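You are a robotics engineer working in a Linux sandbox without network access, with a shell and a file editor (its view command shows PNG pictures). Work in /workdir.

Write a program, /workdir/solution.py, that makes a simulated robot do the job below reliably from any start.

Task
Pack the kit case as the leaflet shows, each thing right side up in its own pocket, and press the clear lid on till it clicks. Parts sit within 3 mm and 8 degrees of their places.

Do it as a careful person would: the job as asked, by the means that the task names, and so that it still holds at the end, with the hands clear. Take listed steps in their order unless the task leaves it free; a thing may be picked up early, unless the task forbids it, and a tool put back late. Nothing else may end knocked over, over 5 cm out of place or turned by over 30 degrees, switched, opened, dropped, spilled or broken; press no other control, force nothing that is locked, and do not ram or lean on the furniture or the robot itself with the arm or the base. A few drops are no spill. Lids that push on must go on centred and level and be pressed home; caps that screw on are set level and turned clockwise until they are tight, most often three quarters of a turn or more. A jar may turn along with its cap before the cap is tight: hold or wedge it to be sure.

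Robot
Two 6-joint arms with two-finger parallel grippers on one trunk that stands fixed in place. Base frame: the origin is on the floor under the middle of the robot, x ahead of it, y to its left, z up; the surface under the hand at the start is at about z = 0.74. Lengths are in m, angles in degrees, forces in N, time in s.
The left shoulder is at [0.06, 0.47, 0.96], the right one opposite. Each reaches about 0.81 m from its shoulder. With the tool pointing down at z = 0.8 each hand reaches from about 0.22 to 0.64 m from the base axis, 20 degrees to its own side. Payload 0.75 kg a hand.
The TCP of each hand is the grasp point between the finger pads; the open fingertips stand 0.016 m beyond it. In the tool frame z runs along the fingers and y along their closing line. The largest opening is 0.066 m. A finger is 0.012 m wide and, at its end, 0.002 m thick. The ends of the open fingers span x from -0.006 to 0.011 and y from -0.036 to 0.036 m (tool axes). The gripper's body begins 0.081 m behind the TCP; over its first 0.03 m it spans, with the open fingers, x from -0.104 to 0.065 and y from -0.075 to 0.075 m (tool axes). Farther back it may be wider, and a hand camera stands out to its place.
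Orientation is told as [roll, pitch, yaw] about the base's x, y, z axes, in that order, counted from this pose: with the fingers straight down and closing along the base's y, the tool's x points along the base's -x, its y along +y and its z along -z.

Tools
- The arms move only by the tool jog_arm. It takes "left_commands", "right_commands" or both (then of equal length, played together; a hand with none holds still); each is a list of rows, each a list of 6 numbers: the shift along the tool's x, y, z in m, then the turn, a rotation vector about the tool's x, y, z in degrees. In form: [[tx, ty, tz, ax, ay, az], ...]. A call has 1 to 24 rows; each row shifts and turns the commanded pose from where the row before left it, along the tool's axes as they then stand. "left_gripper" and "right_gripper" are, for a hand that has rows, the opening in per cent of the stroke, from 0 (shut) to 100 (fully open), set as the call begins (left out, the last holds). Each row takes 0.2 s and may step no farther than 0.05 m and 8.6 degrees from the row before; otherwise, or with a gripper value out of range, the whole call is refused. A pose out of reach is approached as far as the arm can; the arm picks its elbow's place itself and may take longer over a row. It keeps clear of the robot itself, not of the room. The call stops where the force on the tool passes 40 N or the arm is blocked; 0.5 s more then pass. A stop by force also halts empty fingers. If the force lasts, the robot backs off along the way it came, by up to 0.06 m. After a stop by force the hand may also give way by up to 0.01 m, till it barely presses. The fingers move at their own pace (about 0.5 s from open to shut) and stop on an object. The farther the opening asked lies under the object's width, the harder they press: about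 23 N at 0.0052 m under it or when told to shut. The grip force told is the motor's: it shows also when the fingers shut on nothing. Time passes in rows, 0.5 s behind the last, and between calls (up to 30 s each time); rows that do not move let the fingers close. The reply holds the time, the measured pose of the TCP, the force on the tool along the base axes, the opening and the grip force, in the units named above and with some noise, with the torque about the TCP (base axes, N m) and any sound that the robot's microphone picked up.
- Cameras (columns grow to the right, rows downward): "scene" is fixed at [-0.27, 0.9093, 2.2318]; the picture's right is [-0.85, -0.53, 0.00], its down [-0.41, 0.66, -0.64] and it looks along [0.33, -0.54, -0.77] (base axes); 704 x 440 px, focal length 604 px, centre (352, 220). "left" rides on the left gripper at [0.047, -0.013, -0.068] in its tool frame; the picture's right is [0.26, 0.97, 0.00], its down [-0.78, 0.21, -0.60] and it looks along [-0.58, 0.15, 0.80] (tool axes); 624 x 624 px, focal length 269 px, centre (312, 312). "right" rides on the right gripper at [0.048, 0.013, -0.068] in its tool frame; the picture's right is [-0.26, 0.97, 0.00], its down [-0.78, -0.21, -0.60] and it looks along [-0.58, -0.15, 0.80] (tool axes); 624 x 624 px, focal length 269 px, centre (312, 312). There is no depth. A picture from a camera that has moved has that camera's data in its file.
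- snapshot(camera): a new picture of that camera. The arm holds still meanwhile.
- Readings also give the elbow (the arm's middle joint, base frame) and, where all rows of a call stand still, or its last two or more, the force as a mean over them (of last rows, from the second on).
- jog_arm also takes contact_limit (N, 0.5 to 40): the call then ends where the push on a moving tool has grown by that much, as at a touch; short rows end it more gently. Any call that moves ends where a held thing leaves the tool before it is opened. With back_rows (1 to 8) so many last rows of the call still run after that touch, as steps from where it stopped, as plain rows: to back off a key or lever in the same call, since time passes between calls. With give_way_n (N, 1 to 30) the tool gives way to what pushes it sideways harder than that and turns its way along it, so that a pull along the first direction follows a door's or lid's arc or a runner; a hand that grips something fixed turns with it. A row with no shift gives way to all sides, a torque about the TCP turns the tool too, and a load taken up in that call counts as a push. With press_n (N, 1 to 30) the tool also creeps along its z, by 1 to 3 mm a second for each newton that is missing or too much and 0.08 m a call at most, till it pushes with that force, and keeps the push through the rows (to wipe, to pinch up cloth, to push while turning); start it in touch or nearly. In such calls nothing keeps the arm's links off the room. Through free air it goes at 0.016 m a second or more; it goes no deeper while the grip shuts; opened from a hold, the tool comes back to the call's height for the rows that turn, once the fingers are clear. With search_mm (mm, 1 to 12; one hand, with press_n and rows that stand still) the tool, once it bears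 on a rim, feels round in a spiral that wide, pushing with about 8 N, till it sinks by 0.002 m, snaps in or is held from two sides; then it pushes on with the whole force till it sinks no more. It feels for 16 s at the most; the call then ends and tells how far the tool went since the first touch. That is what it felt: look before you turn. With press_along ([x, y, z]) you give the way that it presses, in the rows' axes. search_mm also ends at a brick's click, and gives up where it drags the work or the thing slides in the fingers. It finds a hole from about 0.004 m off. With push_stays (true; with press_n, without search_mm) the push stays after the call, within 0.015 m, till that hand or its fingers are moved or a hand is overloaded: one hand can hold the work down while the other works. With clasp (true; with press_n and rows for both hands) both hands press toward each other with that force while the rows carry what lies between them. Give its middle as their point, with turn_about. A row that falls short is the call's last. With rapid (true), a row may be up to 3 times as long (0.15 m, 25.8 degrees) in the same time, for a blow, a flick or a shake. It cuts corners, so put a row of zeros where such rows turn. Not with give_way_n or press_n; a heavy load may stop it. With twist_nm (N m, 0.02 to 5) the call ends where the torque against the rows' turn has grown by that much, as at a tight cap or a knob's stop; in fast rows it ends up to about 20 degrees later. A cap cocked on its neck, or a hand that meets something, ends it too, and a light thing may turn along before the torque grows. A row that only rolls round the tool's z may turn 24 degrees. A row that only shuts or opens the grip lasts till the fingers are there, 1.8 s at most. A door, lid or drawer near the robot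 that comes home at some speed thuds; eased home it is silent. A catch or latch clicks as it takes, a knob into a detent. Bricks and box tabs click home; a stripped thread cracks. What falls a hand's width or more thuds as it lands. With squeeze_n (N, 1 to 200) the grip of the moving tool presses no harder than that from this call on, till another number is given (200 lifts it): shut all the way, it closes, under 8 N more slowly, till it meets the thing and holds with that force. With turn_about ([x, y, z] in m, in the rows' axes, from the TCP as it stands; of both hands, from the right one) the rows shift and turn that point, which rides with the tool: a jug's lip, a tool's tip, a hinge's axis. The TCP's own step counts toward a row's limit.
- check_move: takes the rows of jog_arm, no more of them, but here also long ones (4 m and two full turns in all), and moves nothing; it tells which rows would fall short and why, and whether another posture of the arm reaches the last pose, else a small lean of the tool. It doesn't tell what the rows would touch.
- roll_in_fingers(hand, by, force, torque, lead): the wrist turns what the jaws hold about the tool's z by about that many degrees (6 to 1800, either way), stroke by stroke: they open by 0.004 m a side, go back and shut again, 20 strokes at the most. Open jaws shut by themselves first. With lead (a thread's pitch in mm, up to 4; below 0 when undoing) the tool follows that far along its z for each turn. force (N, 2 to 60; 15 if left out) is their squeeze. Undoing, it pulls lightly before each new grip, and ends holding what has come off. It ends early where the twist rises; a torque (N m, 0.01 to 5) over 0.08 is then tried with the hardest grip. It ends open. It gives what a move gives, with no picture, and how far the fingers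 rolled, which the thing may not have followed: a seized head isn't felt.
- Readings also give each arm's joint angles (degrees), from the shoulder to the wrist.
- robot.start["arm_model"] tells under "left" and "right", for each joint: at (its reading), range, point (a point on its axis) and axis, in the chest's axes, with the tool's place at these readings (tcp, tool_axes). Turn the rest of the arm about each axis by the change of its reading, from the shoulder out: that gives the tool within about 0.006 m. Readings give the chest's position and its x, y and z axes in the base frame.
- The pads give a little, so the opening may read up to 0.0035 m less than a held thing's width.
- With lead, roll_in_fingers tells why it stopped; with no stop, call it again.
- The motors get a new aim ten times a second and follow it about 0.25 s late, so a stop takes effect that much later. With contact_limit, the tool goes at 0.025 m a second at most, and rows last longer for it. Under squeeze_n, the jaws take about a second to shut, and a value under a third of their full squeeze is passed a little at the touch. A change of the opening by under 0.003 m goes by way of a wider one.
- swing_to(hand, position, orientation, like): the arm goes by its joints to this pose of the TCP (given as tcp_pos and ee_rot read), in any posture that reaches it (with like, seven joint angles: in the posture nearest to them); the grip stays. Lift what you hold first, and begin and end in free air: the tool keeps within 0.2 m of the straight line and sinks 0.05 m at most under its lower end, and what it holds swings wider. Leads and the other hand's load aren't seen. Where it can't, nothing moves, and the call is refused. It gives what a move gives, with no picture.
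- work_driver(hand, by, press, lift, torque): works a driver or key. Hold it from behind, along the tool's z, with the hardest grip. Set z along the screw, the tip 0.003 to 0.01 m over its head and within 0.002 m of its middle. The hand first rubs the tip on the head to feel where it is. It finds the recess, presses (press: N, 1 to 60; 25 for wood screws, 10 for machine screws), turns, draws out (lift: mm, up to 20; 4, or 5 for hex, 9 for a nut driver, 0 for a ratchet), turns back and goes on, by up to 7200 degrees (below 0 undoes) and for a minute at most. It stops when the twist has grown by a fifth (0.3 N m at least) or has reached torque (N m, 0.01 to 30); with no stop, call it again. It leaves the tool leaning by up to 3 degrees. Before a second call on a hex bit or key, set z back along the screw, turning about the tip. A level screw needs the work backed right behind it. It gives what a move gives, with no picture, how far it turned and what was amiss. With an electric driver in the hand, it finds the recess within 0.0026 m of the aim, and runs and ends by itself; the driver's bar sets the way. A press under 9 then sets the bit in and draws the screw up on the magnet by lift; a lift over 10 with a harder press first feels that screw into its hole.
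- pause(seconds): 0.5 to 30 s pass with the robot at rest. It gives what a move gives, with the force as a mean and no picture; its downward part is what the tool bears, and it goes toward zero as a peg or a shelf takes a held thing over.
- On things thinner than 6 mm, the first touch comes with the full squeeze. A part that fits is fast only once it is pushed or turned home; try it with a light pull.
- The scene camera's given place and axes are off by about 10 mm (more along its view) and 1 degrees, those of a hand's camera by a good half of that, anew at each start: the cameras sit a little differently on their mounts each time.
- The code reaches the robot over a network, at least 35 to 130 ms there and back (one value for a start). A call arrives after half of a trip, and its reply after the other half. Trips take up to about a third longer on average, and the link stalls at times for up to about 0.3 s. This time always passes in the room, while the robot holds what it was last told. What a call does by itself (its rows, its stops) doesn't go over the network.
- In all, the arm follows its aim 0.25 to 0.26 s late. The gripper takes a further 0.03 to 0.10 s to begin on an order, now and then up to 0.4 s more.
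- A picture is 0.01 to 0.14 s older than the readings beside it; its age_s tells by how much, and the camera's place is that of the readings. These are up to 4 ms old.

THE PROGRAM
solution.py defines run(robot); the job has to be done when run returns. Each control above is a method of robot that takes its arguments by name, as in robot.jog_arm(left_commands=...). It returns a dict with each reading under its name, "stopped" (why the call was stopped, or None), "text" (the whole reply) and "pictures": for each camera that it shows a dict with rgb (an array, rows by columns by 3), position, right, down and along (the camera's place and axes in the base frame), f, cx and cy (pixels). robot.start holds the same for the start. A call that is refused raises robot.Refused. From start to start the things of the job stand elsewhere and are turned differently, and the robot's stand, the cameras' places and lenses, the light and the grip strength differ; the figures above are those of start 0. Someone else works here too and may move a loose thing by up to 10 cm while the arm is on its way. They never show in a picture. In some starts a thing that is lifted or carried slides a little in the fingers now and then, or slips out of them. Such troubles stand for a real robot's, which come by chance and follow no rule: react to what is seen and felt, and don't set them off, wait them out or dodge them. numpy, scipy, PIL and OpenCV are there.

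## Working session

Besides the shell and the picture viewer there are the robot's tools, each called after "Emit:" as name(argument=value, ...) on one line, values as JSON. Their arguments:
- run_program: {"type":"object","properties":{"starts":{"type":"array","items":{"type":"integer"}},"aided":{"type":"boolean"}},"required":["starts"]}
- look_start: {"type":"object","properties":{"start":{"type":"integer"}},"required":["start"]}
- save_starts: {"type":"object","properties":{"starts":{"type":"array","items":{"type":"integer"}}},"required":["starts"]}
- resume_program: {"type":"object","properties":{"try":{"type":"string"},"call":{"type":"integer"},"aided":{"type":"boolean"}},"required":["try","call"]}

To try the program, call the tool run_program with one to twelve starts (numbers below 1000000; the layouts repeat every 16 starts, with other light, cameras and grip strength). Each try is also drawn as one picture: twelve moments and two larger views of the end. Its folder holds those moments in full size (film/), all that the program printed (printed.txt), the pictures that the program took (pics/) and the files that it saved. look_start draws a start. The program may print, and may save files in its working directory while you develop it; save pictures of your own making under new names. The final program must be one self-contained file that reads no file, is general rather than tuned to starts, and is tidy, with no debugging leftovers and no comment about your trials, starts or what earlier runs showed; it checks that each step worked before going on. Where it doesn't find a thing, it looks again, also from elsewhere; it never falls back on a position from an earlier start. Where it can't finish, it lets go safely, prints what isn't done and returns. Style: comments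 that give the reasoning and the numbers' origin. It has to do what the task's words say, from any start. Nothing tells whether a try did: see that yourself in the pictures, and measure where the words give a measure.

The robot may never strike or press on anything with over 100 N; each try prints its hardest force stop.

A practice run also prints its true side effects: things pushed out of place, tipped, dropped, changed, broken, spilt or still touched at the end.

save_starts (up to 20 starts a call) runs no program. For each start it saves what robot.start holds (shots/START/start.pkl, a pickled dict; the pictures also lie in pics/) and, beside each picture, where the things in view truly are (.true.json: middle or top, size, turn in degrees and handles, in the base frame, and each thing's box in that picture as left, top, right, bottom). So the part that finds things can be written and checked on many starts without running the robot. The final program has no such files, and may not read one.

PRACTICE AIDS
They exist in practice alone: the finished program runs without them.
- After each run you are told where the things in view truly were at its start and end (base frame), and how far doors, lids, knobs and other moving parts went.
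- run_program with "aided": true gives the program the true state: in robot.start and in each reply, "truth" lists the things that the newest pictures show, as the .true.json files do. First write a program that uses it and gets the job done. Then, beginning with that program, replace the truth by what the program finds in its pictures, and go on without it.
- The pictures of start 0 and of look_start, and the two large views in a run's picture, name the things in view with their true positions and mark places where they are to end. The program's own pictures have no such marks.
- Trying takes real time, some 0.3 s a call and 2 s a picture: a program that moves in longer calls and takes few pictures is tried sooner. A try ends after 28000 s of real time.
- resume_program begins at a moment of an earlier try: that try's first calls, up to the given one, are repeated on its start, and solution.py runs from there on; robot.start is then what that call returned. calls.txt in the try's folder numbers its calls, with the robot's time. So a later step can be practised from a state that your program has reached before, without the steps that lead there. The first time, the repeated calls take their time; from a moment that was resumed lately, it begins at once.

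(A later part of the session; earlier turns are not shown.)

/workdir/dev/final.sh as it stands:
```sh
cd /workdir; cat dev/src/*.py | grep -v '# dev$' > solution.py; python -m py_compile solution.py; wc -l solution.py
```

```bash
cd /workdir && sh dev/final.sh && sed -n 1,380p solution.py
```

```text
2226 solution.py
"""Packs the kit case in the leaflet's order and presses its clear lid on.

The pockets leave 0.75 mm a side, while the arms are read some 10 mm and several degrees off.
So each arm is first calibrated against the case, whose pockets make a good target. Then every
part is found, taken, measured in the fingers, lined up over its pocket, set in and checked.
Lengths are in m and angles in radians, unless a comment says otherwise.
"""
from collections import Counter
from functools import lru_cache
from itertools import combinations

import cv2
import numpy as np
from scipy.optimize import least_squares
from scipy.spatial.transform import Rotation

MM = 0.001
DEG = np.pi / 180
TABLE = 0.74  # The world is laid so that the table has this height; calibration takes up the rest.
SIDES = ("left", "right")


class Trouble(Exception):
    """A step did not work; the text says what was seen or felt."""


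SNAGS = (Trouble, ValueError, cv2.error)  # the last two come of pictures that show too little to work on


# ---------------------------------------------------------------- poses

def turn(vector):
    return Rotation.from_rotvec(np.reshape(vector, (-1, 3))).as_matrix().reshape(np.shape(vector) + (3,))


def turn_vector(rotation):
    return Rotation.from_matrix(rotation).as_rotvec()


def about_z(angle):
    return turn(np.multiply.outer(angle, [0, 0, 1.0]))


def about_y(angle):
    return turn(np.multiply.outer(angle, [0, 1.0, 0]))


def pose(position=(0, 0, 0), rotation=np.eye(3)):
    """A 4 x 4 pose, or a stack of them."""
    position = np.asarray(position, float)
    out = np.zeros(np.broadcast_shapes(position.shape[:-1], rotation.shape[:-2]) + (4, 4))
    out[..., :3, :3], out[..., :3, 3], out[..., 3, 3] = rotation, position, 1
    return out


def level_pose(x, y, z, yaw=0.0):
    return pose([x, y, z], about_z(yaw))


def raised(place, height):
    return pose(np.multiply.outer(height, [0, 0, 1.0])) @ place


def inverse(place):
    return np.linalg.inv(place)


def carry(place, points):
    """Points given in a pose's own frame, in the frame that the pose stands in."""
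    return np.asarray(points) @ np.swapaxes(place[..., :3, :3], -1, -2) + place[..., None, :3, 3]


def small_move(six):
    return pose(six[:3], turn(six[3:]))


def difference(a, b):
    """The shift and turn, in a's axes, that lead from pose a to pose b."""
    step = inverse(a) @ b
    return np.r_[step[:3, 3], turn_vector(step[:3, :3])]


def yaw_of(place):
    return np.arctan2(place[1, 0], place[0, 0])


def levelled(place, z):
    return level_pose(*place[:2, 3], z, yaw_of(place))


def lean_of(place):
    return np.arccos(np.clip(place[2, 2], -1, 1))


def grid(*axes):
    """All combinations of shifts along x, y and z, given in mm."""
    return np.stack(np.meshgrid(*axes), -1).reshape(-1, 3) * MM


FINGERS_DOWN = np.diag([-1.0, 1.0, -1.0])


def hand_rotation(heading, tilt):
    """The fingers close along a level line; the camera looks, and the tips lean, toward heading."""
    return about_z(heading) @ about_y(-tilt) @ FINGERS_DOWN


# ---------------------------------------------------------------- the arm's geometry
# Links and joint ranges as robot.start["arm_model"] gives them; the ranges are kept a little
# short, the elbow short of straight (11 degrees) and the wrist's pitch short of its singularity.

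SHOULDER = {"left": np.array([0.06, 0.47, 0.96]), "right": np.array([0.06, -0.47, 0.96])}
UPPER_ARM, FOREARM, HAND = np.array([0.06, 0, 0.3]), 0.3, 0.2
JOINTS_LOW = np.array([-165, -95, 24, -165, 14, -171]) * DEG
JOINTS_HIGH = np.array([165, 69.2, 168, 165, 121, 171]) * DEG


def chain(side, q):
    """The tool's pose, and each joint's axis and a point on it; q may be a stack of postures."""
    swung = about_z(q[..., 0])
    upper = swung @ about_y(q[..., 1])
    fore = upper @ about_y(q[..., 2])
    rolled = fore @ about_z(q[..., 3])
    hand = rolled @ about_y(q[..., 4])
    elbow = SHOULDER[side] + upper @ UPPER_ARM
    wrist = elbow + fore[..., 2] * FOREARM
    axes = np.array([swung[..., 2], swung[..., 1], swung[..., 1], fore[..., 2], rolled[..., 1], hand[..., 2]])
    points = np.array(np.broadcast_arrays(SHOULDER[side], SHOULDER[side], elbow, wrist, wrist, wrist))
    return pose(wrist + hand[..., 2] * HAND, hand @ about_z(q[..., 5])), axes, points


def reach_to(place):
    """The level distance from the nearer shoulder."""
    return min(np.linalg.norm((place[:3, 3] - SHOULDER[side])[:2]) for side in SIDES)


def forward(side, q):
    return chain(side, q)[0]


def backward(side, tool):
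    """Elbow-up joint angles for a tool pose or a stack of them; too far a pose straightens the elbow."""
    wrist = tool[..., :3, 3] - tool[..., :3, 2] * HAND - SHOULDER[side]
    swing = np.arctan2(wrist[..., 1], wrist[..., 0])
    out, up = np.hypot(wrist[..., 0], wrist[..., 1]), wrist[..., 2]
    span, upper = np.hypot(out, up), np.linalg.norm(UPPER_ARM)
    cosine = np.clip((upper ** 2 + span ** 2 - FOREARM ** 2) / (2 * upper * span), -1, 1)
    lean = np.arctan2(out, up) - np.arccos(cosine)
    fore = np.arctan2(out - upper * np.sin(lean), up - upper * np.cos(lean))
    lift = lean - np.arctan2(UPPER_ARM[0], UPPER_ARM[2])
    m = np.swapaxes(about_z(swing) @ about_y(fore), -1, -2) @ tool[..., :3, :3]
    return np.stack([swing, lift, fore - lift, np.arctan2(m[..., 1, 2], m[..., 0, 2]),
                     np.arccos(np.clip(m[..., 2, 2], -1, 1)), np.arctan2(m[..., 2, 1], -m[..., 2, 0])], -1)


# ---------------------------------------------------------------- the gripper's shape
# Measured in its own and the other hand's camera, in tool axes (mm). A finger's sections from tip
# to root: z, x from and to, and how far its inner and outer face lie beyond half the opening.

FINGER = np.array([(16, -2, 8, 0, 2), (-20, -14, 18, 3, 17), (-35, -19, 22, 4.5, 24),
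                   (-53, -26, 28, 6, 28), (-60, -25, 26, 7, 28)]) * MM
TIP = np.array([3, 0, 16]) * MM
BLOCKS = np.array([((-40, 32), (-80, 80), (-105, -75)),      # rail
                   ((-118, -60), (-33, 33), (-142, -93)),    # block on the far side
                   ((43, 67), (-27, 27), (-97, -73)),        # hand camera
                   ((-40, 40), (-40, 40), (-220, -105))]) * MM  # wrist
FULL_GAP = 0.0661


def finger_corners(gap, sign):
    return np.array([(x, sign * (gap / 2 + y), z) for z, x0, x1, y0, y1 in FINGER
                     for x in (x0, x1) for y in (y0, y1)])


def block_points(block):
    """Points round the two faces of a block that lie across the fingers."""
    xs, ys = (np.linspace(low, high, int((high - low) / 0.012) + 2) for low, high in block[:2])
    return [(x, y, z) for z in block[2] for x in xs for y in ys if x in (xs[0], xs[-1]) or y in (ys[0], ys[-1])]


HOUSING = np.vstack([block_points(block) for block in BLOCKS])


@lru_cache
def gripper_points(gap):
    """Points all over the gripper, close enough together that no part fits between them."""
    points = []
    for z in np.r_[16:-20:-4, -20:-61:-8] * MM:
        x0, x1, y0, y1 = (np.interp(-z, -FINGER[:, 0], FINGER[:, k]) for k in range(1, 5))
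        points += [(x, sign * (gap / 2 + y), z) for x in np.linspace(x0, x1, 4)
                   for y in (y0, (y0 + y1) / 2, y1) for sign in (-1, 1)]
    return np.vstack([points, HOUSING])


STAND_FRONT, STAND_TOP = 0.188, 0.912  # where check_move finds the robot's stand, and 12 mm to spare


def leeway(side, q):
    """How far the joints may turn till one ends or the hand meets the stand; below 0 is out of reach."""
    points = carry(forward(side, q), HOUSING[::2])
    clear = np.maximum(points[..., 0] - STAND_FRONT, points[..., 2] - STAND_TOP).min(-1)
    return np.minimum(np.minimum(q - JOINTS_LOW, JOINTS_HIGH - q).min(-1), clear / HAND)


# ---------------------------------------------------------------- moving an arm
# A joint sticks until its command leads it by more than its friction, and gravity shifts that dead
# band. Measured by moving to and fro all over the table, in degrees: the band's half width, and
# what each metre of the arm's weighted lever adds to that width and to the band's middle.

FRICTION = np.array([0.16, 0.55, 0.6, 0.14, 0.24, 0.2]) * DEG
FRICTION_PER_LEVER = np.array([0, 0.85, 0, 0, 0, 0]) * DEG
SAG_PER_LEVER = np.array([0, -1.9, -0.8, -4.0, -2.2, 0]) * DEG
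STILL = 0.03 * DEG  # Less than the readings resolve: such a joint is left stuck.
ROW_SHIFT, ROW_TURN, CALL_ROWS = 0.048, 8.3 * DEG, 24  # just inside what jog_arm takes


def read_tool(side, reply):
    rotation = Rotation.from_euler("xyz", reply[side + "_ee_rot"], degrees=True).as_matrix()
    return pose(reply[side + "_tcp_pos"], rotation @ FINGERS_DOWN)


def read_camera(picture):
    axes = np.array([picture["right"], picture["down"], picture["along"]]).T
    return pose(picture["position"], Rotation.from_matrix(axes).as_matrix())


class Arm:
    """One arm, told where to go in true world poses.

    The truth differs from the readings by an offset in each joint, a small move of the arm's
    base and one of the camera on its mount: 18 numbers, which calibration fills in.
    """

    def __init__(self, robot, side):
        self.robot, self.side, self.reply = robot, side, robot.start
        self.read_mount = inverse(read_tool(side, robot.start)) @ read_camera(robot.start["pictures"][side])
        self.errors = np.zeros(18)
        self.mat_colour = None    # the table's mat in this hand's camera
        self.hold = None          # what the fingers hold
        self.sounds = ""          # all that was heard during this arm's calls
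        self.command = None       # the pose that the next row starts from; None after a stop
        self.bias = np.zeros(6)   # what the friction model lacks at present, learnt move by move

    def true_pose(self, q, errors=None):
        errors = self.errors if errors is None else errors
        return self._base(errors) @ forward(self.side, q + errors[:6])

    def camera_pose(self, q, errors=None):
        errors = self.errors if errors is None else errors
        return self.true_pose(q, errors) @ self.read_mount @ small_move(errors[12:])

    def joints_for(self, tool):
        return backward(self.side, inverse(self._base(self.errors)) @ tool) - self.errors[:6]

    def _base(self, errors):
        return pose(SHOULDER[self.side]) @ small_move(errors[6:12]) @ pose(-SHOULDER[self.side])

    @property
    def joints(self):
        return backward(self.side, read_tool(self.side, self.reply))

    @property
    def tool(self):
        return self.true_pose(self.joints)

    @property
    def gap(self):
        return self.reply[self.side + "_finger_gap"]

    def dead_band(self, q):
        """The middle and the half width of the range of leads at which the joints stay stuck."""
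        tool, axes, points = chain(self.side, q)
        shoulder, elbow, wrist = points[1], points[2], points[3]
        masses = ((1, 0.6, (shoulder + elbow) / 2), (2, 0.6, (elbow + wrist) / 2),
                  (5, 1.0, (wrist + tool[:3, 3]) / 2))
        lever = sum(mass * -np.cross(axes, centre - points)[:, 2] * (np.arange(6) <= last)
                    for last, mass, centre in masses)
        return SAG_PER_LEVER * lever + self.bias, FRICTION + FRICTION_PER_LEVER * np.abs(lever)

    def call(self, control, **arguments):
        try:
            self.reply = control(**arguments)
        except self.robot.Refused as refusal:
            raise Trouble(f"the {self.side} arm refused: {refusal}") from None
        self.sounds += str(self.reply.get("heard", ""))
        if self.reply["stopped"] or "out of reach" in self.reply["text"]:
            self.command = None
        if self.reply["stopped"]:
            raise Trouble(f"the {self.side} arm {self.reply['stopped']}")

    def anchor(self):
        """Rows are relative; swing_to sets a known command, here one that holds the arm still."""
        self.bias = np.zeros(6)
        q = self.joints
        target = forward(self.side, np.clip(q + self.dead_band(q)[0], JOINTS_LOW - 2 * DEG, JOINTS_HIGH))
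        angles = Rotation.from_matrix(target[:3, :3] @ FINGERS_DOWN).as_euler("xyz", degrees=True)
        try:
            self.call(self.robot.swing_to, hand=self.side, position=target[:3, 3].tolist(), orientation=angles.tolist())
            self.command = target
        except Trouble:
            self.command = read_tool(self.side, self.reply)  # near enough: the next move's error is learnt

    def send(self, commands, gap=None, **options):
        """Plays joint commands, one a row, as far as they are in reach."""
        rows = []
        for q in commands:
            target = forward(self.side, q)
            step = difference(self.command, target)
            count = int(max(np.linalg.norm(step[:3]) / ROW_SHIFT, np.linalg.norm(step[3:]) / ROW_TURN)) + 1
            part = turn(step[3:] / count)
            shift = step[:3] / count
            for _ in range(count):
                rows.append(np.r_[shift, step[3:] / count / DEG].tolist())
                shift = part.T @ shift
            self.command = target
        if gap is not None:
            options[self.side + "_gripper"] = float(np.clip(100 * gap / FULL_GAP, 0, 100))
        for first in range(0, len(rows), CALL_ROWS):
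            if self.command is not None:
                self.call(self.robot.jog_arm, **{self.side + "_commands": rows[first:first + CALL_ROWS]}, **options)

    def follow(self, path, gap=None, free=True, **options):
        """Leads each joint along the path by the edge of its dead band, then eases it to the middle.

        A joint that need not move keeps its command. In free air, what is left of the error
        teaches the bias.
        """
        if self.command is None:
            self.anchor()
        at, way, kept, commands = self.joints, np.zeros(6), backward(self.side, self.command), []
        for q in path:
            moving = np.abs(q - at) > STILL
            way, at = np.where(moving, np.sign(q - at), way), np.where(moving, q, at)
            middle, width = self.dead_band(q)
            commands.append(np.where(way == 0, kept, q + middle + way * width))
        self.send(commands + [commands[-1], commands[-1] - way * width], gap, **options)
        if free and self.command is not None:
            self.bias += 0.5 * np.clip(path[-1] - self.joints, -0.6 * DEG, 0.6 * DEG) * (way != 0)

    def straight(self, goal, speed=0.02, start=None):
        """Joint angles along a straight line, speed metres a row, the last row a short one."""
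        start = self.tool if start is None else start
        step = difference(start, goal)
        count = int(max(np.linalg.norm(step[:3]) / speed, np.linalg.norm(step[3:]) / (7 * DEG))) + 1
        shares = np.arange(1, count + 1) / count
        if count > 1:
            shares = np.r_[shares[:-1], 1 - 0.25 / count, 1]
        path = self.joints_for(np.array([start @ small_move(step * share) for share in shares]))
        return list(np.clip(path, JOINTS_LOW - 3 * DEG, JOINTS_HIGH + 0.8 * DEG))

    def go(self, goal, speed=0.02, gap=None, **options):
        self.follow(self.straight(goal, speed), gap, **options)

    def reach(self, goal, within, gap=None):
        """Goes there, and makes up for what friction has left, up to twice."""
        self.go(goal, gap=gap)
        for _ in range(2):
            if np.linalg.norm(self.tool[:3, 3] - goal[:3, 3]) > within:
                self.go(goal)

    def set_gap(self, gap, **options):
        """Works the fingers alone; two still rows and the call's own wait give them their time."""
        if self.command is None:
            self.anchor()
        self.send([backward(self.side, self.command)] * 2, gap, **options)

    def relax(self):
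        """Takes all push out of the joints, where they stand."""
        q = self.joints
        if self.command is None:
            self.anchor()
        else:
            self.send([q + self.dead_band(q)[0]])


# ---------------------------------------------------------------- pictures

def sample(image, pixels):
    """Values of an image at an array of (column, row) places of two or more dimensions."""
    flat = np.ascontiguousarray(pixels, np.float32).reshape(pixels.shape[0], -1, 2)
```

```bash
cd /workdir && sed -n 380,740p solution.py
```

```text
    flat = np.ascontiguousarray(pixels, np.float32).reshape(pixels.shape[0], -1, 2)
    values = cv2.remap(image, flat, None, cv2.INTER_LINEAR, borderValue=0)
    return values.reshape(pixels.shape[:-1] + image.shape[2:])


def turned_cells(yaw, cell, size):
    """Where the cells of a square template lie in a frame that is turned by yaw about its middle."""
    return np.dstack([(np.indices((size, size)).T - (size - 1) / 2) * cell, np.zeros((size, size))]) @ about_z(yaw)


class View:
    """One picture of a hand camera, with the joint angles that it was taken at."""

    def __init__(self, arm, picture, gap):
        self.arm = arm
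        self.joints = backward(arm.side, read_camera(picture) @ inverse(arm.read_mount))
        self.rgb = picture["rgb"]
        self.focal = picture["f"]
        self.centre = np.array([picture["cx"], picture["cy"]]) - 0.5  # pixel middles count from 0
        self.gap, self._paints = gap, {}
        self.update()

    def update(self):
        """Takes over the arm's latest calibration, and marks what the fingers hide."""
        self.tool, self.camera = self.arm.true_pose(self.joints), self.arm.camera_pose(self.joints)
        self.open = self.without([carry(self.tool, finger_corners(self.gap, sign)) for sign in (-1, 1)], 6,
                                 np.pad(np.ones(np.subtract(self.rgb.shape[:2], 6), np.uint8), 3))

    def project(self, points):
        """Pixels of world points; those behind the camera land far outside the picture."""
        local = (points - self.camera[:3, 3]) @ self.camera[:3, :3]
        return local[..., :2] / np.maximum(local[..., 2:], 0.004) * self.focal + self.centre

    def without(self, bodies, border, mask=None):
        """The mask of open pixels, less the convex bodies (sets of world points) and a border."""
        mask = (self.open if mask is None else mask).copy()
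        for points in bodies:
            ahead = (points - self.camera[:3, 3]) @ self.camera[:3, 2] > 0.004
            if ahead.sum() > 2:
                hull = cv2.convexHull(np.clip(self.project(points[ahead]), -5000, 5000).round().astype(np.int32))
                cv2.fillConvexPoly(mask, hull, 0)
                cv2.polylines(mask, [hull], True, 0, 2 * border + 1)
        return mask

    def painted(self, paint):
        """1 where the picture has that paint, else 0."""
        if paint not in self._paints:
            balanced = cv2.GaussianBlur(self.rgb * (MAT_TINT / self.arm.mat_colour).astype(np.float32), (3, 3), 0.6)
            hue, saturation, value = cv2.split(cv2.cvtColor(balanced, cv2.COLOR_RGB2HSV))
            self._paints[paint] = np.any([((hue - h0) % 360 <= h1 - h0) & (saturation >= s0) & (saturation <= s1)
                                          & (value >= v0) & (value <= v1) for (h0, h1), (s0, s1), (v0, v1) in paint], 0)
        return self._paints[paint].astype(np.float32)

    def pick(self, image, points, mask):
        """The image's values at those world points that the mask leaves open."""
        pixels = self.project(points)[None]
        return sample(image, pixels)[sample(mask, pixels) > 0]

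    def from_above(self, image, corner, size, cell, height):
        """The image as it lies on a level plane: columns run along x and rows along y from corner."""
        lens = np.array([[self.focal, 0, self.centre[0]], [0, self.focal, self.centre[1]], [0, 0, 1]])
        plane = np.c_[[cell, 0, 0], [0, cell, 0], np.r_[corner, height] - self.camera[:3, 3]]
        mapping = lens @ self.camera[:3, :3].T @ plane
        out = cv2.warpPerspective(image, mapping, size, flags=cv2.INTER_LINEAR | cv2.WARP_INVERSE_MAP)
        ahead = np.add.outer(mapping[2, 1] * np.arange(size[1]), mapping[2, 0] * np.arange(size[0])) + mapping[2, 2]
        out[ahead < 0.02] = 0
        return out


def look(arm):
    return View(arm, arm.robot.snapshot(camera=arm.side)["pictures"][arm.side], arm.gap)


# ---------------------------------------------------------------- fitting outlines to edges
# An outline is an array with a row for each point: its place and tangent in the thing's own frame,
# and +1 or -1 where the right or left of the tangent (seen from above) must be the brighter, else 0.

COARSE, FINE = (9, 7, 5, 4, 3, 2, 2), (4, 3, 2, 2)  # search widths (pixels) from a rough and from a good guess


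def circle(radius, z, count=32, centre=(0, 0), sign=0):
    angle = np.arange(count) * 2 * np.pi / count
    c, s, one = np.cos(angle), np.sin(angle), np.ones(count)
    return np.c_[centre[0] + radius * c, centre[1] + radius * s, z * one, -s, c, 0 * one, sign * one]


def segment(start, end, count, sign=0):
    """Points along a straight edge, clear of its two corners."""
    start, run = np.asarray(start, float), np.subtract(end, start)
    places = start + np.outer((np.arange(count) + 1) / (count + 1), run)
    return np.c_[places, np.tile(np.r_[run / np.linalg.norm(run), sign], (count, 1))]


def corners(length, width, z, centre=(0, 0)):
    return np.array([(centre[0] + a * length / 2, centre[1] + b * width / 2, z)
                     for a, b in ((1, -1), (1, 1), (-1, 1), (-1, -1))])


def rectangle(length, width, z, spacing, centre=(0, 0), sign=0):
    points = corners(length, width, z, centre)
    return np.vstack([segment(a, b, max(3, int(np.linalg.norm(b - a) / spacing)), sign)
                      for a, b in zip(points, np.roll(points, -1, 0))])


def moved(place, outline):
    return np.c_[carry(place, outline[:, :3]), outline[:, 3:6] @ place[:3, :3].T, outline[:, 6]]


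def find_edges(view, mask, place, outline, reach):
    """Looks reach pixels to either side of each outline point for the best edge.

    Returns for the points in open view: their world places, the image normals, the edges'
    offsets in pixels and their contrast as a share of the brightness there.
    """
    points, tangents = carry(place, outline[:, :3]), outline[:, 3:6] @ place[:3, :3].T
    pixels = view.project(points)
    along = view.project(points + 0.1 * MM * tangents) - pixels
    along /= np.linalg.norm(along, axis=1, keepdims=True) + 1e-12
    normals = np.c_[-along[:, 1], along[:, 0]]
    seen = sample(mask, pixels[:, None] + normals[:, None] * np.array([-2, 0, 2])[:, None]).min(1) > 0
    points, pixels, along, normals, signs = (a[seen] for a in (points, pixels, along, normals, outline[:, 6]))
    if not seen.any():
        return points, normals, np.zeros(0), np.zeros(0)
    steps = np.arange(-reach - 2, reach + 2.01, 0.5)
    line = pixels[:, None] + normals[:, None] * steps[:, None]
    profile = sum(sample(view.rgb, line + k * along[:, None]).astype(float) for k in (-1, 0, 1)) / 3
    rise = profile[:, 4:] + profile[:, 3:-1] - profile[:, 1:-3] - profile[:, :-4]
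    step = np.where(signs[:, None] == 0, np.sqrt((rise ** 2).mean(2)), signs[:, None] * rise.mean(2)) / 2
    step = np.maximum(step, 0) * (sample(mask, line[:, 2:-2]) > 0)
    steps = steps[2:-2]
    peak = (step[:, 1:-1] >= step[:, :-2]) & (step[:, 1:-1] > step[:, 2:])
    best = (step[:, 1:-1] * peak * np.exp(-0.5 * (steps[1:-1] / reach) ** 2)).argmax(1) + 1
    rows = np.arange(len(best))
    before, top, after = (step[rows, best + k] for k in (-1, 0, 1))
    offsets = steps[best] + 0.25 * (after - before) / np.maximum(2 * top - before - after, 1e-6)
    contrast = top * peak[rows, best - 1] / (profile[rows, best + 2].mean(1) + 25)
    return points, normals, np.clip(offsets, -reach - 1, reach + 1), contrast


class Fit:
    """Moves a thing's pose until its outline lies on the edges in one or more views.

    outline_from(eye) gives the outline as seen from a place in the thing's frame. doubt holds the
    expected error of the first guess, three shifts and three turns in the thing's axes; 0 holds
    one fast. reaches are the search widths in pixels, from coarse to fine.
    """

    def __init__(self, views, masks, outline_from, guess, doubt, reaches, least_contrast=0.06):
        self.place = guess
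        prior = 1 / np.maximum(doubt, 1e-7) ** 2
        for reach in reaches:
            slopes, offsets, contrast = self._measure(views, masks, outline_from, reach)
            clear = np.clip(contrast / least_contrast - 1, 0, 1)
            so_far, move = difference(guess, self.place), np.zeros(6)
            noise = max(0.4, reach / 4)
            for spread in (2, 1.4, 1, 1):  # ever less patience with edges that belong to other things
                weights = clear / (1 + ((offsets - slopes @ move) / (spread * noise)) ** 2) ** 2 / noise ** 2
                self.information = slopes.T @ (slopes * weights[:, None])
                move = np.linalg.solve(self.information + np.diag(prior),
                                       slopes.T @ (weights * offsets) - prior * so_far)
            self.place = self.place @ small_move(move)
        self.seen = len(offsets)
        misses = np.abs(offsets - slopes @ move)[contrast > least_contrast]
        self.hits = int((misses < 1.0).sum())
        self.closeness = np.exp(-(misses / 0.8) ** 2).sum() / max(self.seen, 1)
        self.share = self.hits / max(self.seen, 1)

    def _measure(self, views, masks, outline_from, reach):
        found = []
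        for view, mask in zip(views, masks):
            outline = outline_from((inverse(self.place) @ view.camera)[:3, 3])
            points, normals, offsets, contrast = find_edges(view, mask, self.place, outline, reach)
            local = (points - view.camera[:3, 3]) @ view.camera[:3, :3]
            pull = np.c_[normals, -(normals * local[:, :2]).sum(1) / local[:, 2]] * view.focal / local[:, 2:]
            pull = pull @ view.camera[:3, :3].T @ self.place[:3, :3]
            found.append((np.c_[pull, np.cross(carry(inverse(self.place), points), pull)], offsets, contrast))
        return (np.concatenate(column) for column in zip(*found))


# ---------------------------------------------------------------- the case
# Its frame has the origin in the middle of the foam's top, x along the long side and y toward the
# row of boxes. Sizes (mm) were measured from many calibrated pictures of the empty case.

FOAM, TRAY = (260 * MM, 170 * MM), (268 * MM, 178 * MM)
FOAM_TOP, TRAY_RIM, POCKET_DEPTH = TABLE + 22 * MM, TABLE + 12 * MM, 12 * MM
PLAY = 0.72 * MM  # between a part and its pocket, a side


def paint(hue=(0, 360), saturation=(0, 1), value=(0, 9)):
    """A range of colours in a picture that is balanced by the table's mat, whose value is 1.

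    Adding paints gives one that covers them all.
    """
    return ((hue, saturation, value),)


def dimmed(paints, shade):
    """The same paints, down to that share of the light."""
    return tuple((hue, saturation, (low * shade, high)) for hue, saturation, (low, high) in paints)


class Kind:
    """A sort of part: a block of length x width x height (mm), or with no width a round one.

    top is the paint of its top face and flank any other paint that it shows; spot, if any, the paint
    and radius of a patch in the middle of its top. bevel is that of its edges, cap the height of its
    lid; mark is a circle (radius) or a rectangle (length and width) in the middle of its top.
    """

    def __init__(self, name, length, width, height, top, flank=(), spot=None, bevel=0.5, cap=0.0, mark=()):
        self.name, self.round, self.top, self.paints, self.spot = name, width is None, top, top + flank, spot
        self.length, self.width, self.height = self.sizes = np.array([length, width or length, height]) * MM
        self.bevel, self.cap, self.mark = bevel * MM, cap * MM, np.multiply(mark, MM)

    def outside(self, x, y):
        """How far places in its frame lie outside its outline, seen from above."""
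        if self.round:
            return np.hypot(x, y) - self.length / 2
        return np.maximum(np.abs(x) - self.length / 2, np.abs(y) - self.width / 2)


# Each paint is two to three times as wide as the spread of that colour over lights and cameras.
MAT, MAT_TINT = paint((190, 214), (0.15, 0.36), (0.66, 1.3)), np.array([0.76, 0.91, 1.0])
DARK, WHITE = paint(value=(0, 0.56)), paint(saturation=(0, 0.13), value=(1.05, 9))
BRASS = paint((34, 70), (0.2, 1), (0.6, 9)) + paint((34, 140), (0, 0.3), (1.2, 9)) + WHITE  # it mirrors the lamps
RED = Kind("red switch box", 72, 20, 23, paint((-10, 12), (0.35, 1), (0.75, 9)), paint((-10, 12), (0.5, 1), (0.3, 9)))
BROWN = Kind("brown switch box", 72, 20, 23, paint((13, 33), (0.2, 0.7), (0.45, 1.02)), paint((13, 33), (0.3, 0.8), (0.2, 1)))
BLUE = Kind("blue switch box", 72, 20, 23, paint((208, 230), (0.45, 1), (0.9, 9)), paint((208, 230), (0.55, 1), (0.3, 9)))
PACK = Kind("controller pack", 40, 26, 23, WHITE, spot=(paint((208, 235), (0.3, 1), (0.4, 1.2)), 5), mark=(16.4, 10.1))
TIN = Kind("cable tin", 50, None, 24, paint((115, 155), (0.22, 1), (0.5, 9)), WHITE, bevel=1.2, cap=8)
SEAT = Kind("ball seat", 44, None, 22, DARK, spot=(DARK, 9), bevel=0.1, mark=(17.9,))
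BALL = Kind("ball", 34, None, 34, paint((250, 285), (0.25, 1), (0.4, 9)))
LUBE = Kind("lube pot", 28, None, 28, paint((44, 70), (0.25, 1), (0.95, 9)), WHITE, bevel=1, cap=9)
VIAL = Kind("screw vial", 19, None, 40, paint((13, 38), (0.33, 1), (0.98, 9)), WHITE, bevel=1, cap=9.8)
KNOB = Kind("knob", 22, None, 22, BRASS, paint((34, 70), (0.4, 1), (0.2, 9)), bevel=1, mark=(6.4,),
            spot=(DARK + paint(saturation=(0, 0.35), value=(0, 0.9)), 5))
LEG = Kind("tenting leg", 16, None, 34, DARK, WHITE, bevel=1, cap=3.6)
RING = Kind("spare ring", 42, None, 5, DARK, spot=(MAT, 8))  # not on the leaflet: only to be kept clear of
BOXES = (RED, BLUE, BROWN)
# Plain colours first: what they explain can no longer be taken for a part of a like colour.
SEARCH_ORDER = BOXES + (PACK, TIN, BALL, SEAT, LUBE, KNOB, VIAL, RING, LEG)


class Pocket:
    def __init__(self, kind, x, y, yaw=0.0):
        self.kind, self.filled = kind, False
        self.tried = False  # whether a part has been brought here
        self.place = level_pose(x * MM, y * MM, 0, yaw)
        self.content = raised(self.place, -POCKET_DEPTH)  # where its part sits within the play

    def outline(self):
        """The pocket's lip in the case's frame: dark inside, bright foam outside."""
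        kind = self.kind
        lip = (circle(kind.length / 2 + PLAY, 0, sign=1) if kind.round else
               rectangle(kind.length + 2 * PLAY, kind.width + 2 * PLAY, 0, 4 * MM, sign=1))
        return moved(self.place, lip)


class Case:
    def __init__(self):
        self.place = None
        # In the leaflet's order: its steps 2, 3 and 4.
        self.pockets = [Pocket(RED, -85.35, 60.25), Pocket(BROWN, 0, 60.25), Pocket(BLUE, 85.35, 60.25),
                        Pocket(TIN, 6.0, 0), Pocket(SEAT, -52.2, 0), Pocket(BALL, -102.4, 0),
                        Pocket(PACK, 62.2, 0, 90 * DEG), Pocket(PACK, 104.4, 0, 90 * DEG),
                        Pocket(LUBE, 106.4, -60.2), Pocket(VIAL, 71.3, -60.2),
                        *(Pocket(KNOB, x, -60.2) for x in (39.15, 7.0)),
                        *(Pocket(LEG, x, -60.2) for x in (-24.1, -52.2, -80.3, -108.4))]

    def outline(self):
        return np.vstack([rectangle(*FOAM, 0, 5 * MM, sign=-1)]
                         + [pocket.outline() for pocket in self.pockets if not pocket.filled])

    def fit(self, view, guess, doubt, reaches, mask=None):
        outline = self.outline()
        return Fit([view], [view.open if mask is None else mask], lambda eye: outline, guess, doubt, reaches)

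    def _pattern(self, yaw, cell, size):
        """Bright foam, dark empty pockets and dark tray from above, and where the pattern counts."""
        local = turned_cells(yaw, cell, size)
        beyond = (np.abs(local[..., :2]) - np.array(FOAM) / 2).max(2)
        pattern, counts = np.where(beyond < 0, 1, -1).astype(np.float32), beyond < 5 * MM
        for pocket in self.pockets:
            own = carry(inverse(pocket.place), local)
            out = pocket.kind.outside(own[..., 0], own[..., 1])
            pattern[out < 0] = -1
            counts &= (out > 3 * MM) | (not pocket.filled)
        return (pattern - pattern[counts].mean()) * counts

    def search(self, view, mask=None):
        """Finds the case anywhere in a view, by its pattern and then by its edges; else None."""
        cell, size, corner = 3 * MM, 113, np.array([0.0, -0.7])
        grey = np.log(view.rgb.mean(2, dtype=np.float32) + 15)
        top = view.from_above(grey, corner, (330, 440), cell, FOAM_TOP)
        seen = view.from_above((view.open if mask is None else mask).astype(np.float32), corner, (330, 440), cell, FOAM_TOP) > 0.99
        around = cv2.blur(top * seen, (25, 25)) / (cv2.blur(seen.astype(np.float32), (25, 25)) + 1e-3)
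        relief = np.clip(top - around, -0.2, 0.2) * seen
        matches = []
        for yaw in np.arange(0, 360, 4) * DEG:
            _, score, _, at = cv2.minMaxLoc(cv2.matchTemplate(relief, self._pattern(yaw, cell, size), cv2.TM_CCORR))
            matches.append((score, *(corner + (np.array(at) + (size - 1) / 2) * cell), yaw))
        fits = [self.fit(view, level_pose(x, y, FOAM_TOP, yaw), ROUGH_CASE, COARSE, mask)
                for _, x, y, yaw in sorted(matches, reverse=True)[:4]]
        best = max(fits, key=lambda fit: fit.hits)
        return best if best.hits > 80 and best.share > 0.6 else None


# The task gives some millimetres and up to 6 degrees for an arm that is not calibrated.
ROUGH_CASE = np.array([0.015, 0.015, 0.015, 0.08, 0.08, 0.08])
ERROR_SIZES = np.repeat([2 * DEG, 2 * DEG, 5 * MM, 0.5 * DEG, 6 * MM, 0.5 * DEG], 3)


class Calibration:
    """Solves for both arms' errors and the case's place from sightings of the case."""

    def __init__(self, arms):
        self.arms, self.sightings = arms, []

    def add(self, view, fit):
        """Keeps where the case lies from the camera, weighted by how well the picture tells it."""
        floor = np.diag(np.repeat([0.1 * MM, 0.03 * DEG], 3) ** 2)  # the readings' own steadiness
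        spread = np.linalg.inv(fit.information + np.diag(1 / ROUGH_CASE ** 2)) + floor
        self.sightings.append((view.arm, view.joints, inverse(view.camera) @ fit.place,
                               np.linalg.cholesky(np.linalg.inv(spread)).T))

    def solve(self, case):
        """Updates the arms and the case. Sound sightings fit within 6 of their sigmas, and the errors within 3."""
        def errors_of(arm, values):
            return values[:18] if arm.side == "left" else values[18:36]

        def misfits(values):
            place = level_pose(*values[36:38], FOAM_TOP, values[38])
            return np.array([weight @ difference(arm.camera_pose(q, errors_of(arm, values)) @ seen, place)
                             for arm, q, seen, weight in self.sightings])

        start = np.r_[self.arms["left"].errors, self.arms["right"].errors, case.place[:2, 3], yaw_of(case.place)]
        values = least_squares(lambda v: np.r_[misfits(v).ravel(), v[:36] / np.tile(ERROR_SIZES, 2)], start,
                               x_scale=0.01, ftol=1e-4).x
        if np.sqrt((misfits(values) ** 2).mean(1)).max() > 25 or np.abs(values[:36] / np.tile(ERROR_SIZES, 2)).max() > 6:
            raise Trouble("the views of the case do not agree")
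        for arm in self.arms.values():
            arm.errors = errors_of(arm, values)
        case.place = level_pose(*values[36:38], FOAM_TOP, values[38])


# ---------------------------------------------------------------- the parts
# A part's frame has its origin in the middle of its foot, z up and x along its length.

def body_points(kind):
    """Points whose convex hull is the part."""
    if kind is BALL:
        radius = kind.length / 2
        return np.vstack([circle(radius * np.sin(a), radius * (1 - np.cos(a)), 12)[:, :3]
                          for a in np.linspace(0, np.pi, 7)])
    if kind.round:
        return np.vstack([circle(kind.length / 2, z, 16)[:, :3] for z in (0, kind.height)])
    return np.vstack([corners(kind.length, kind.width, z) for z in (0, kind.height)])


@lru_cache
def sharp_edges(kind):
```

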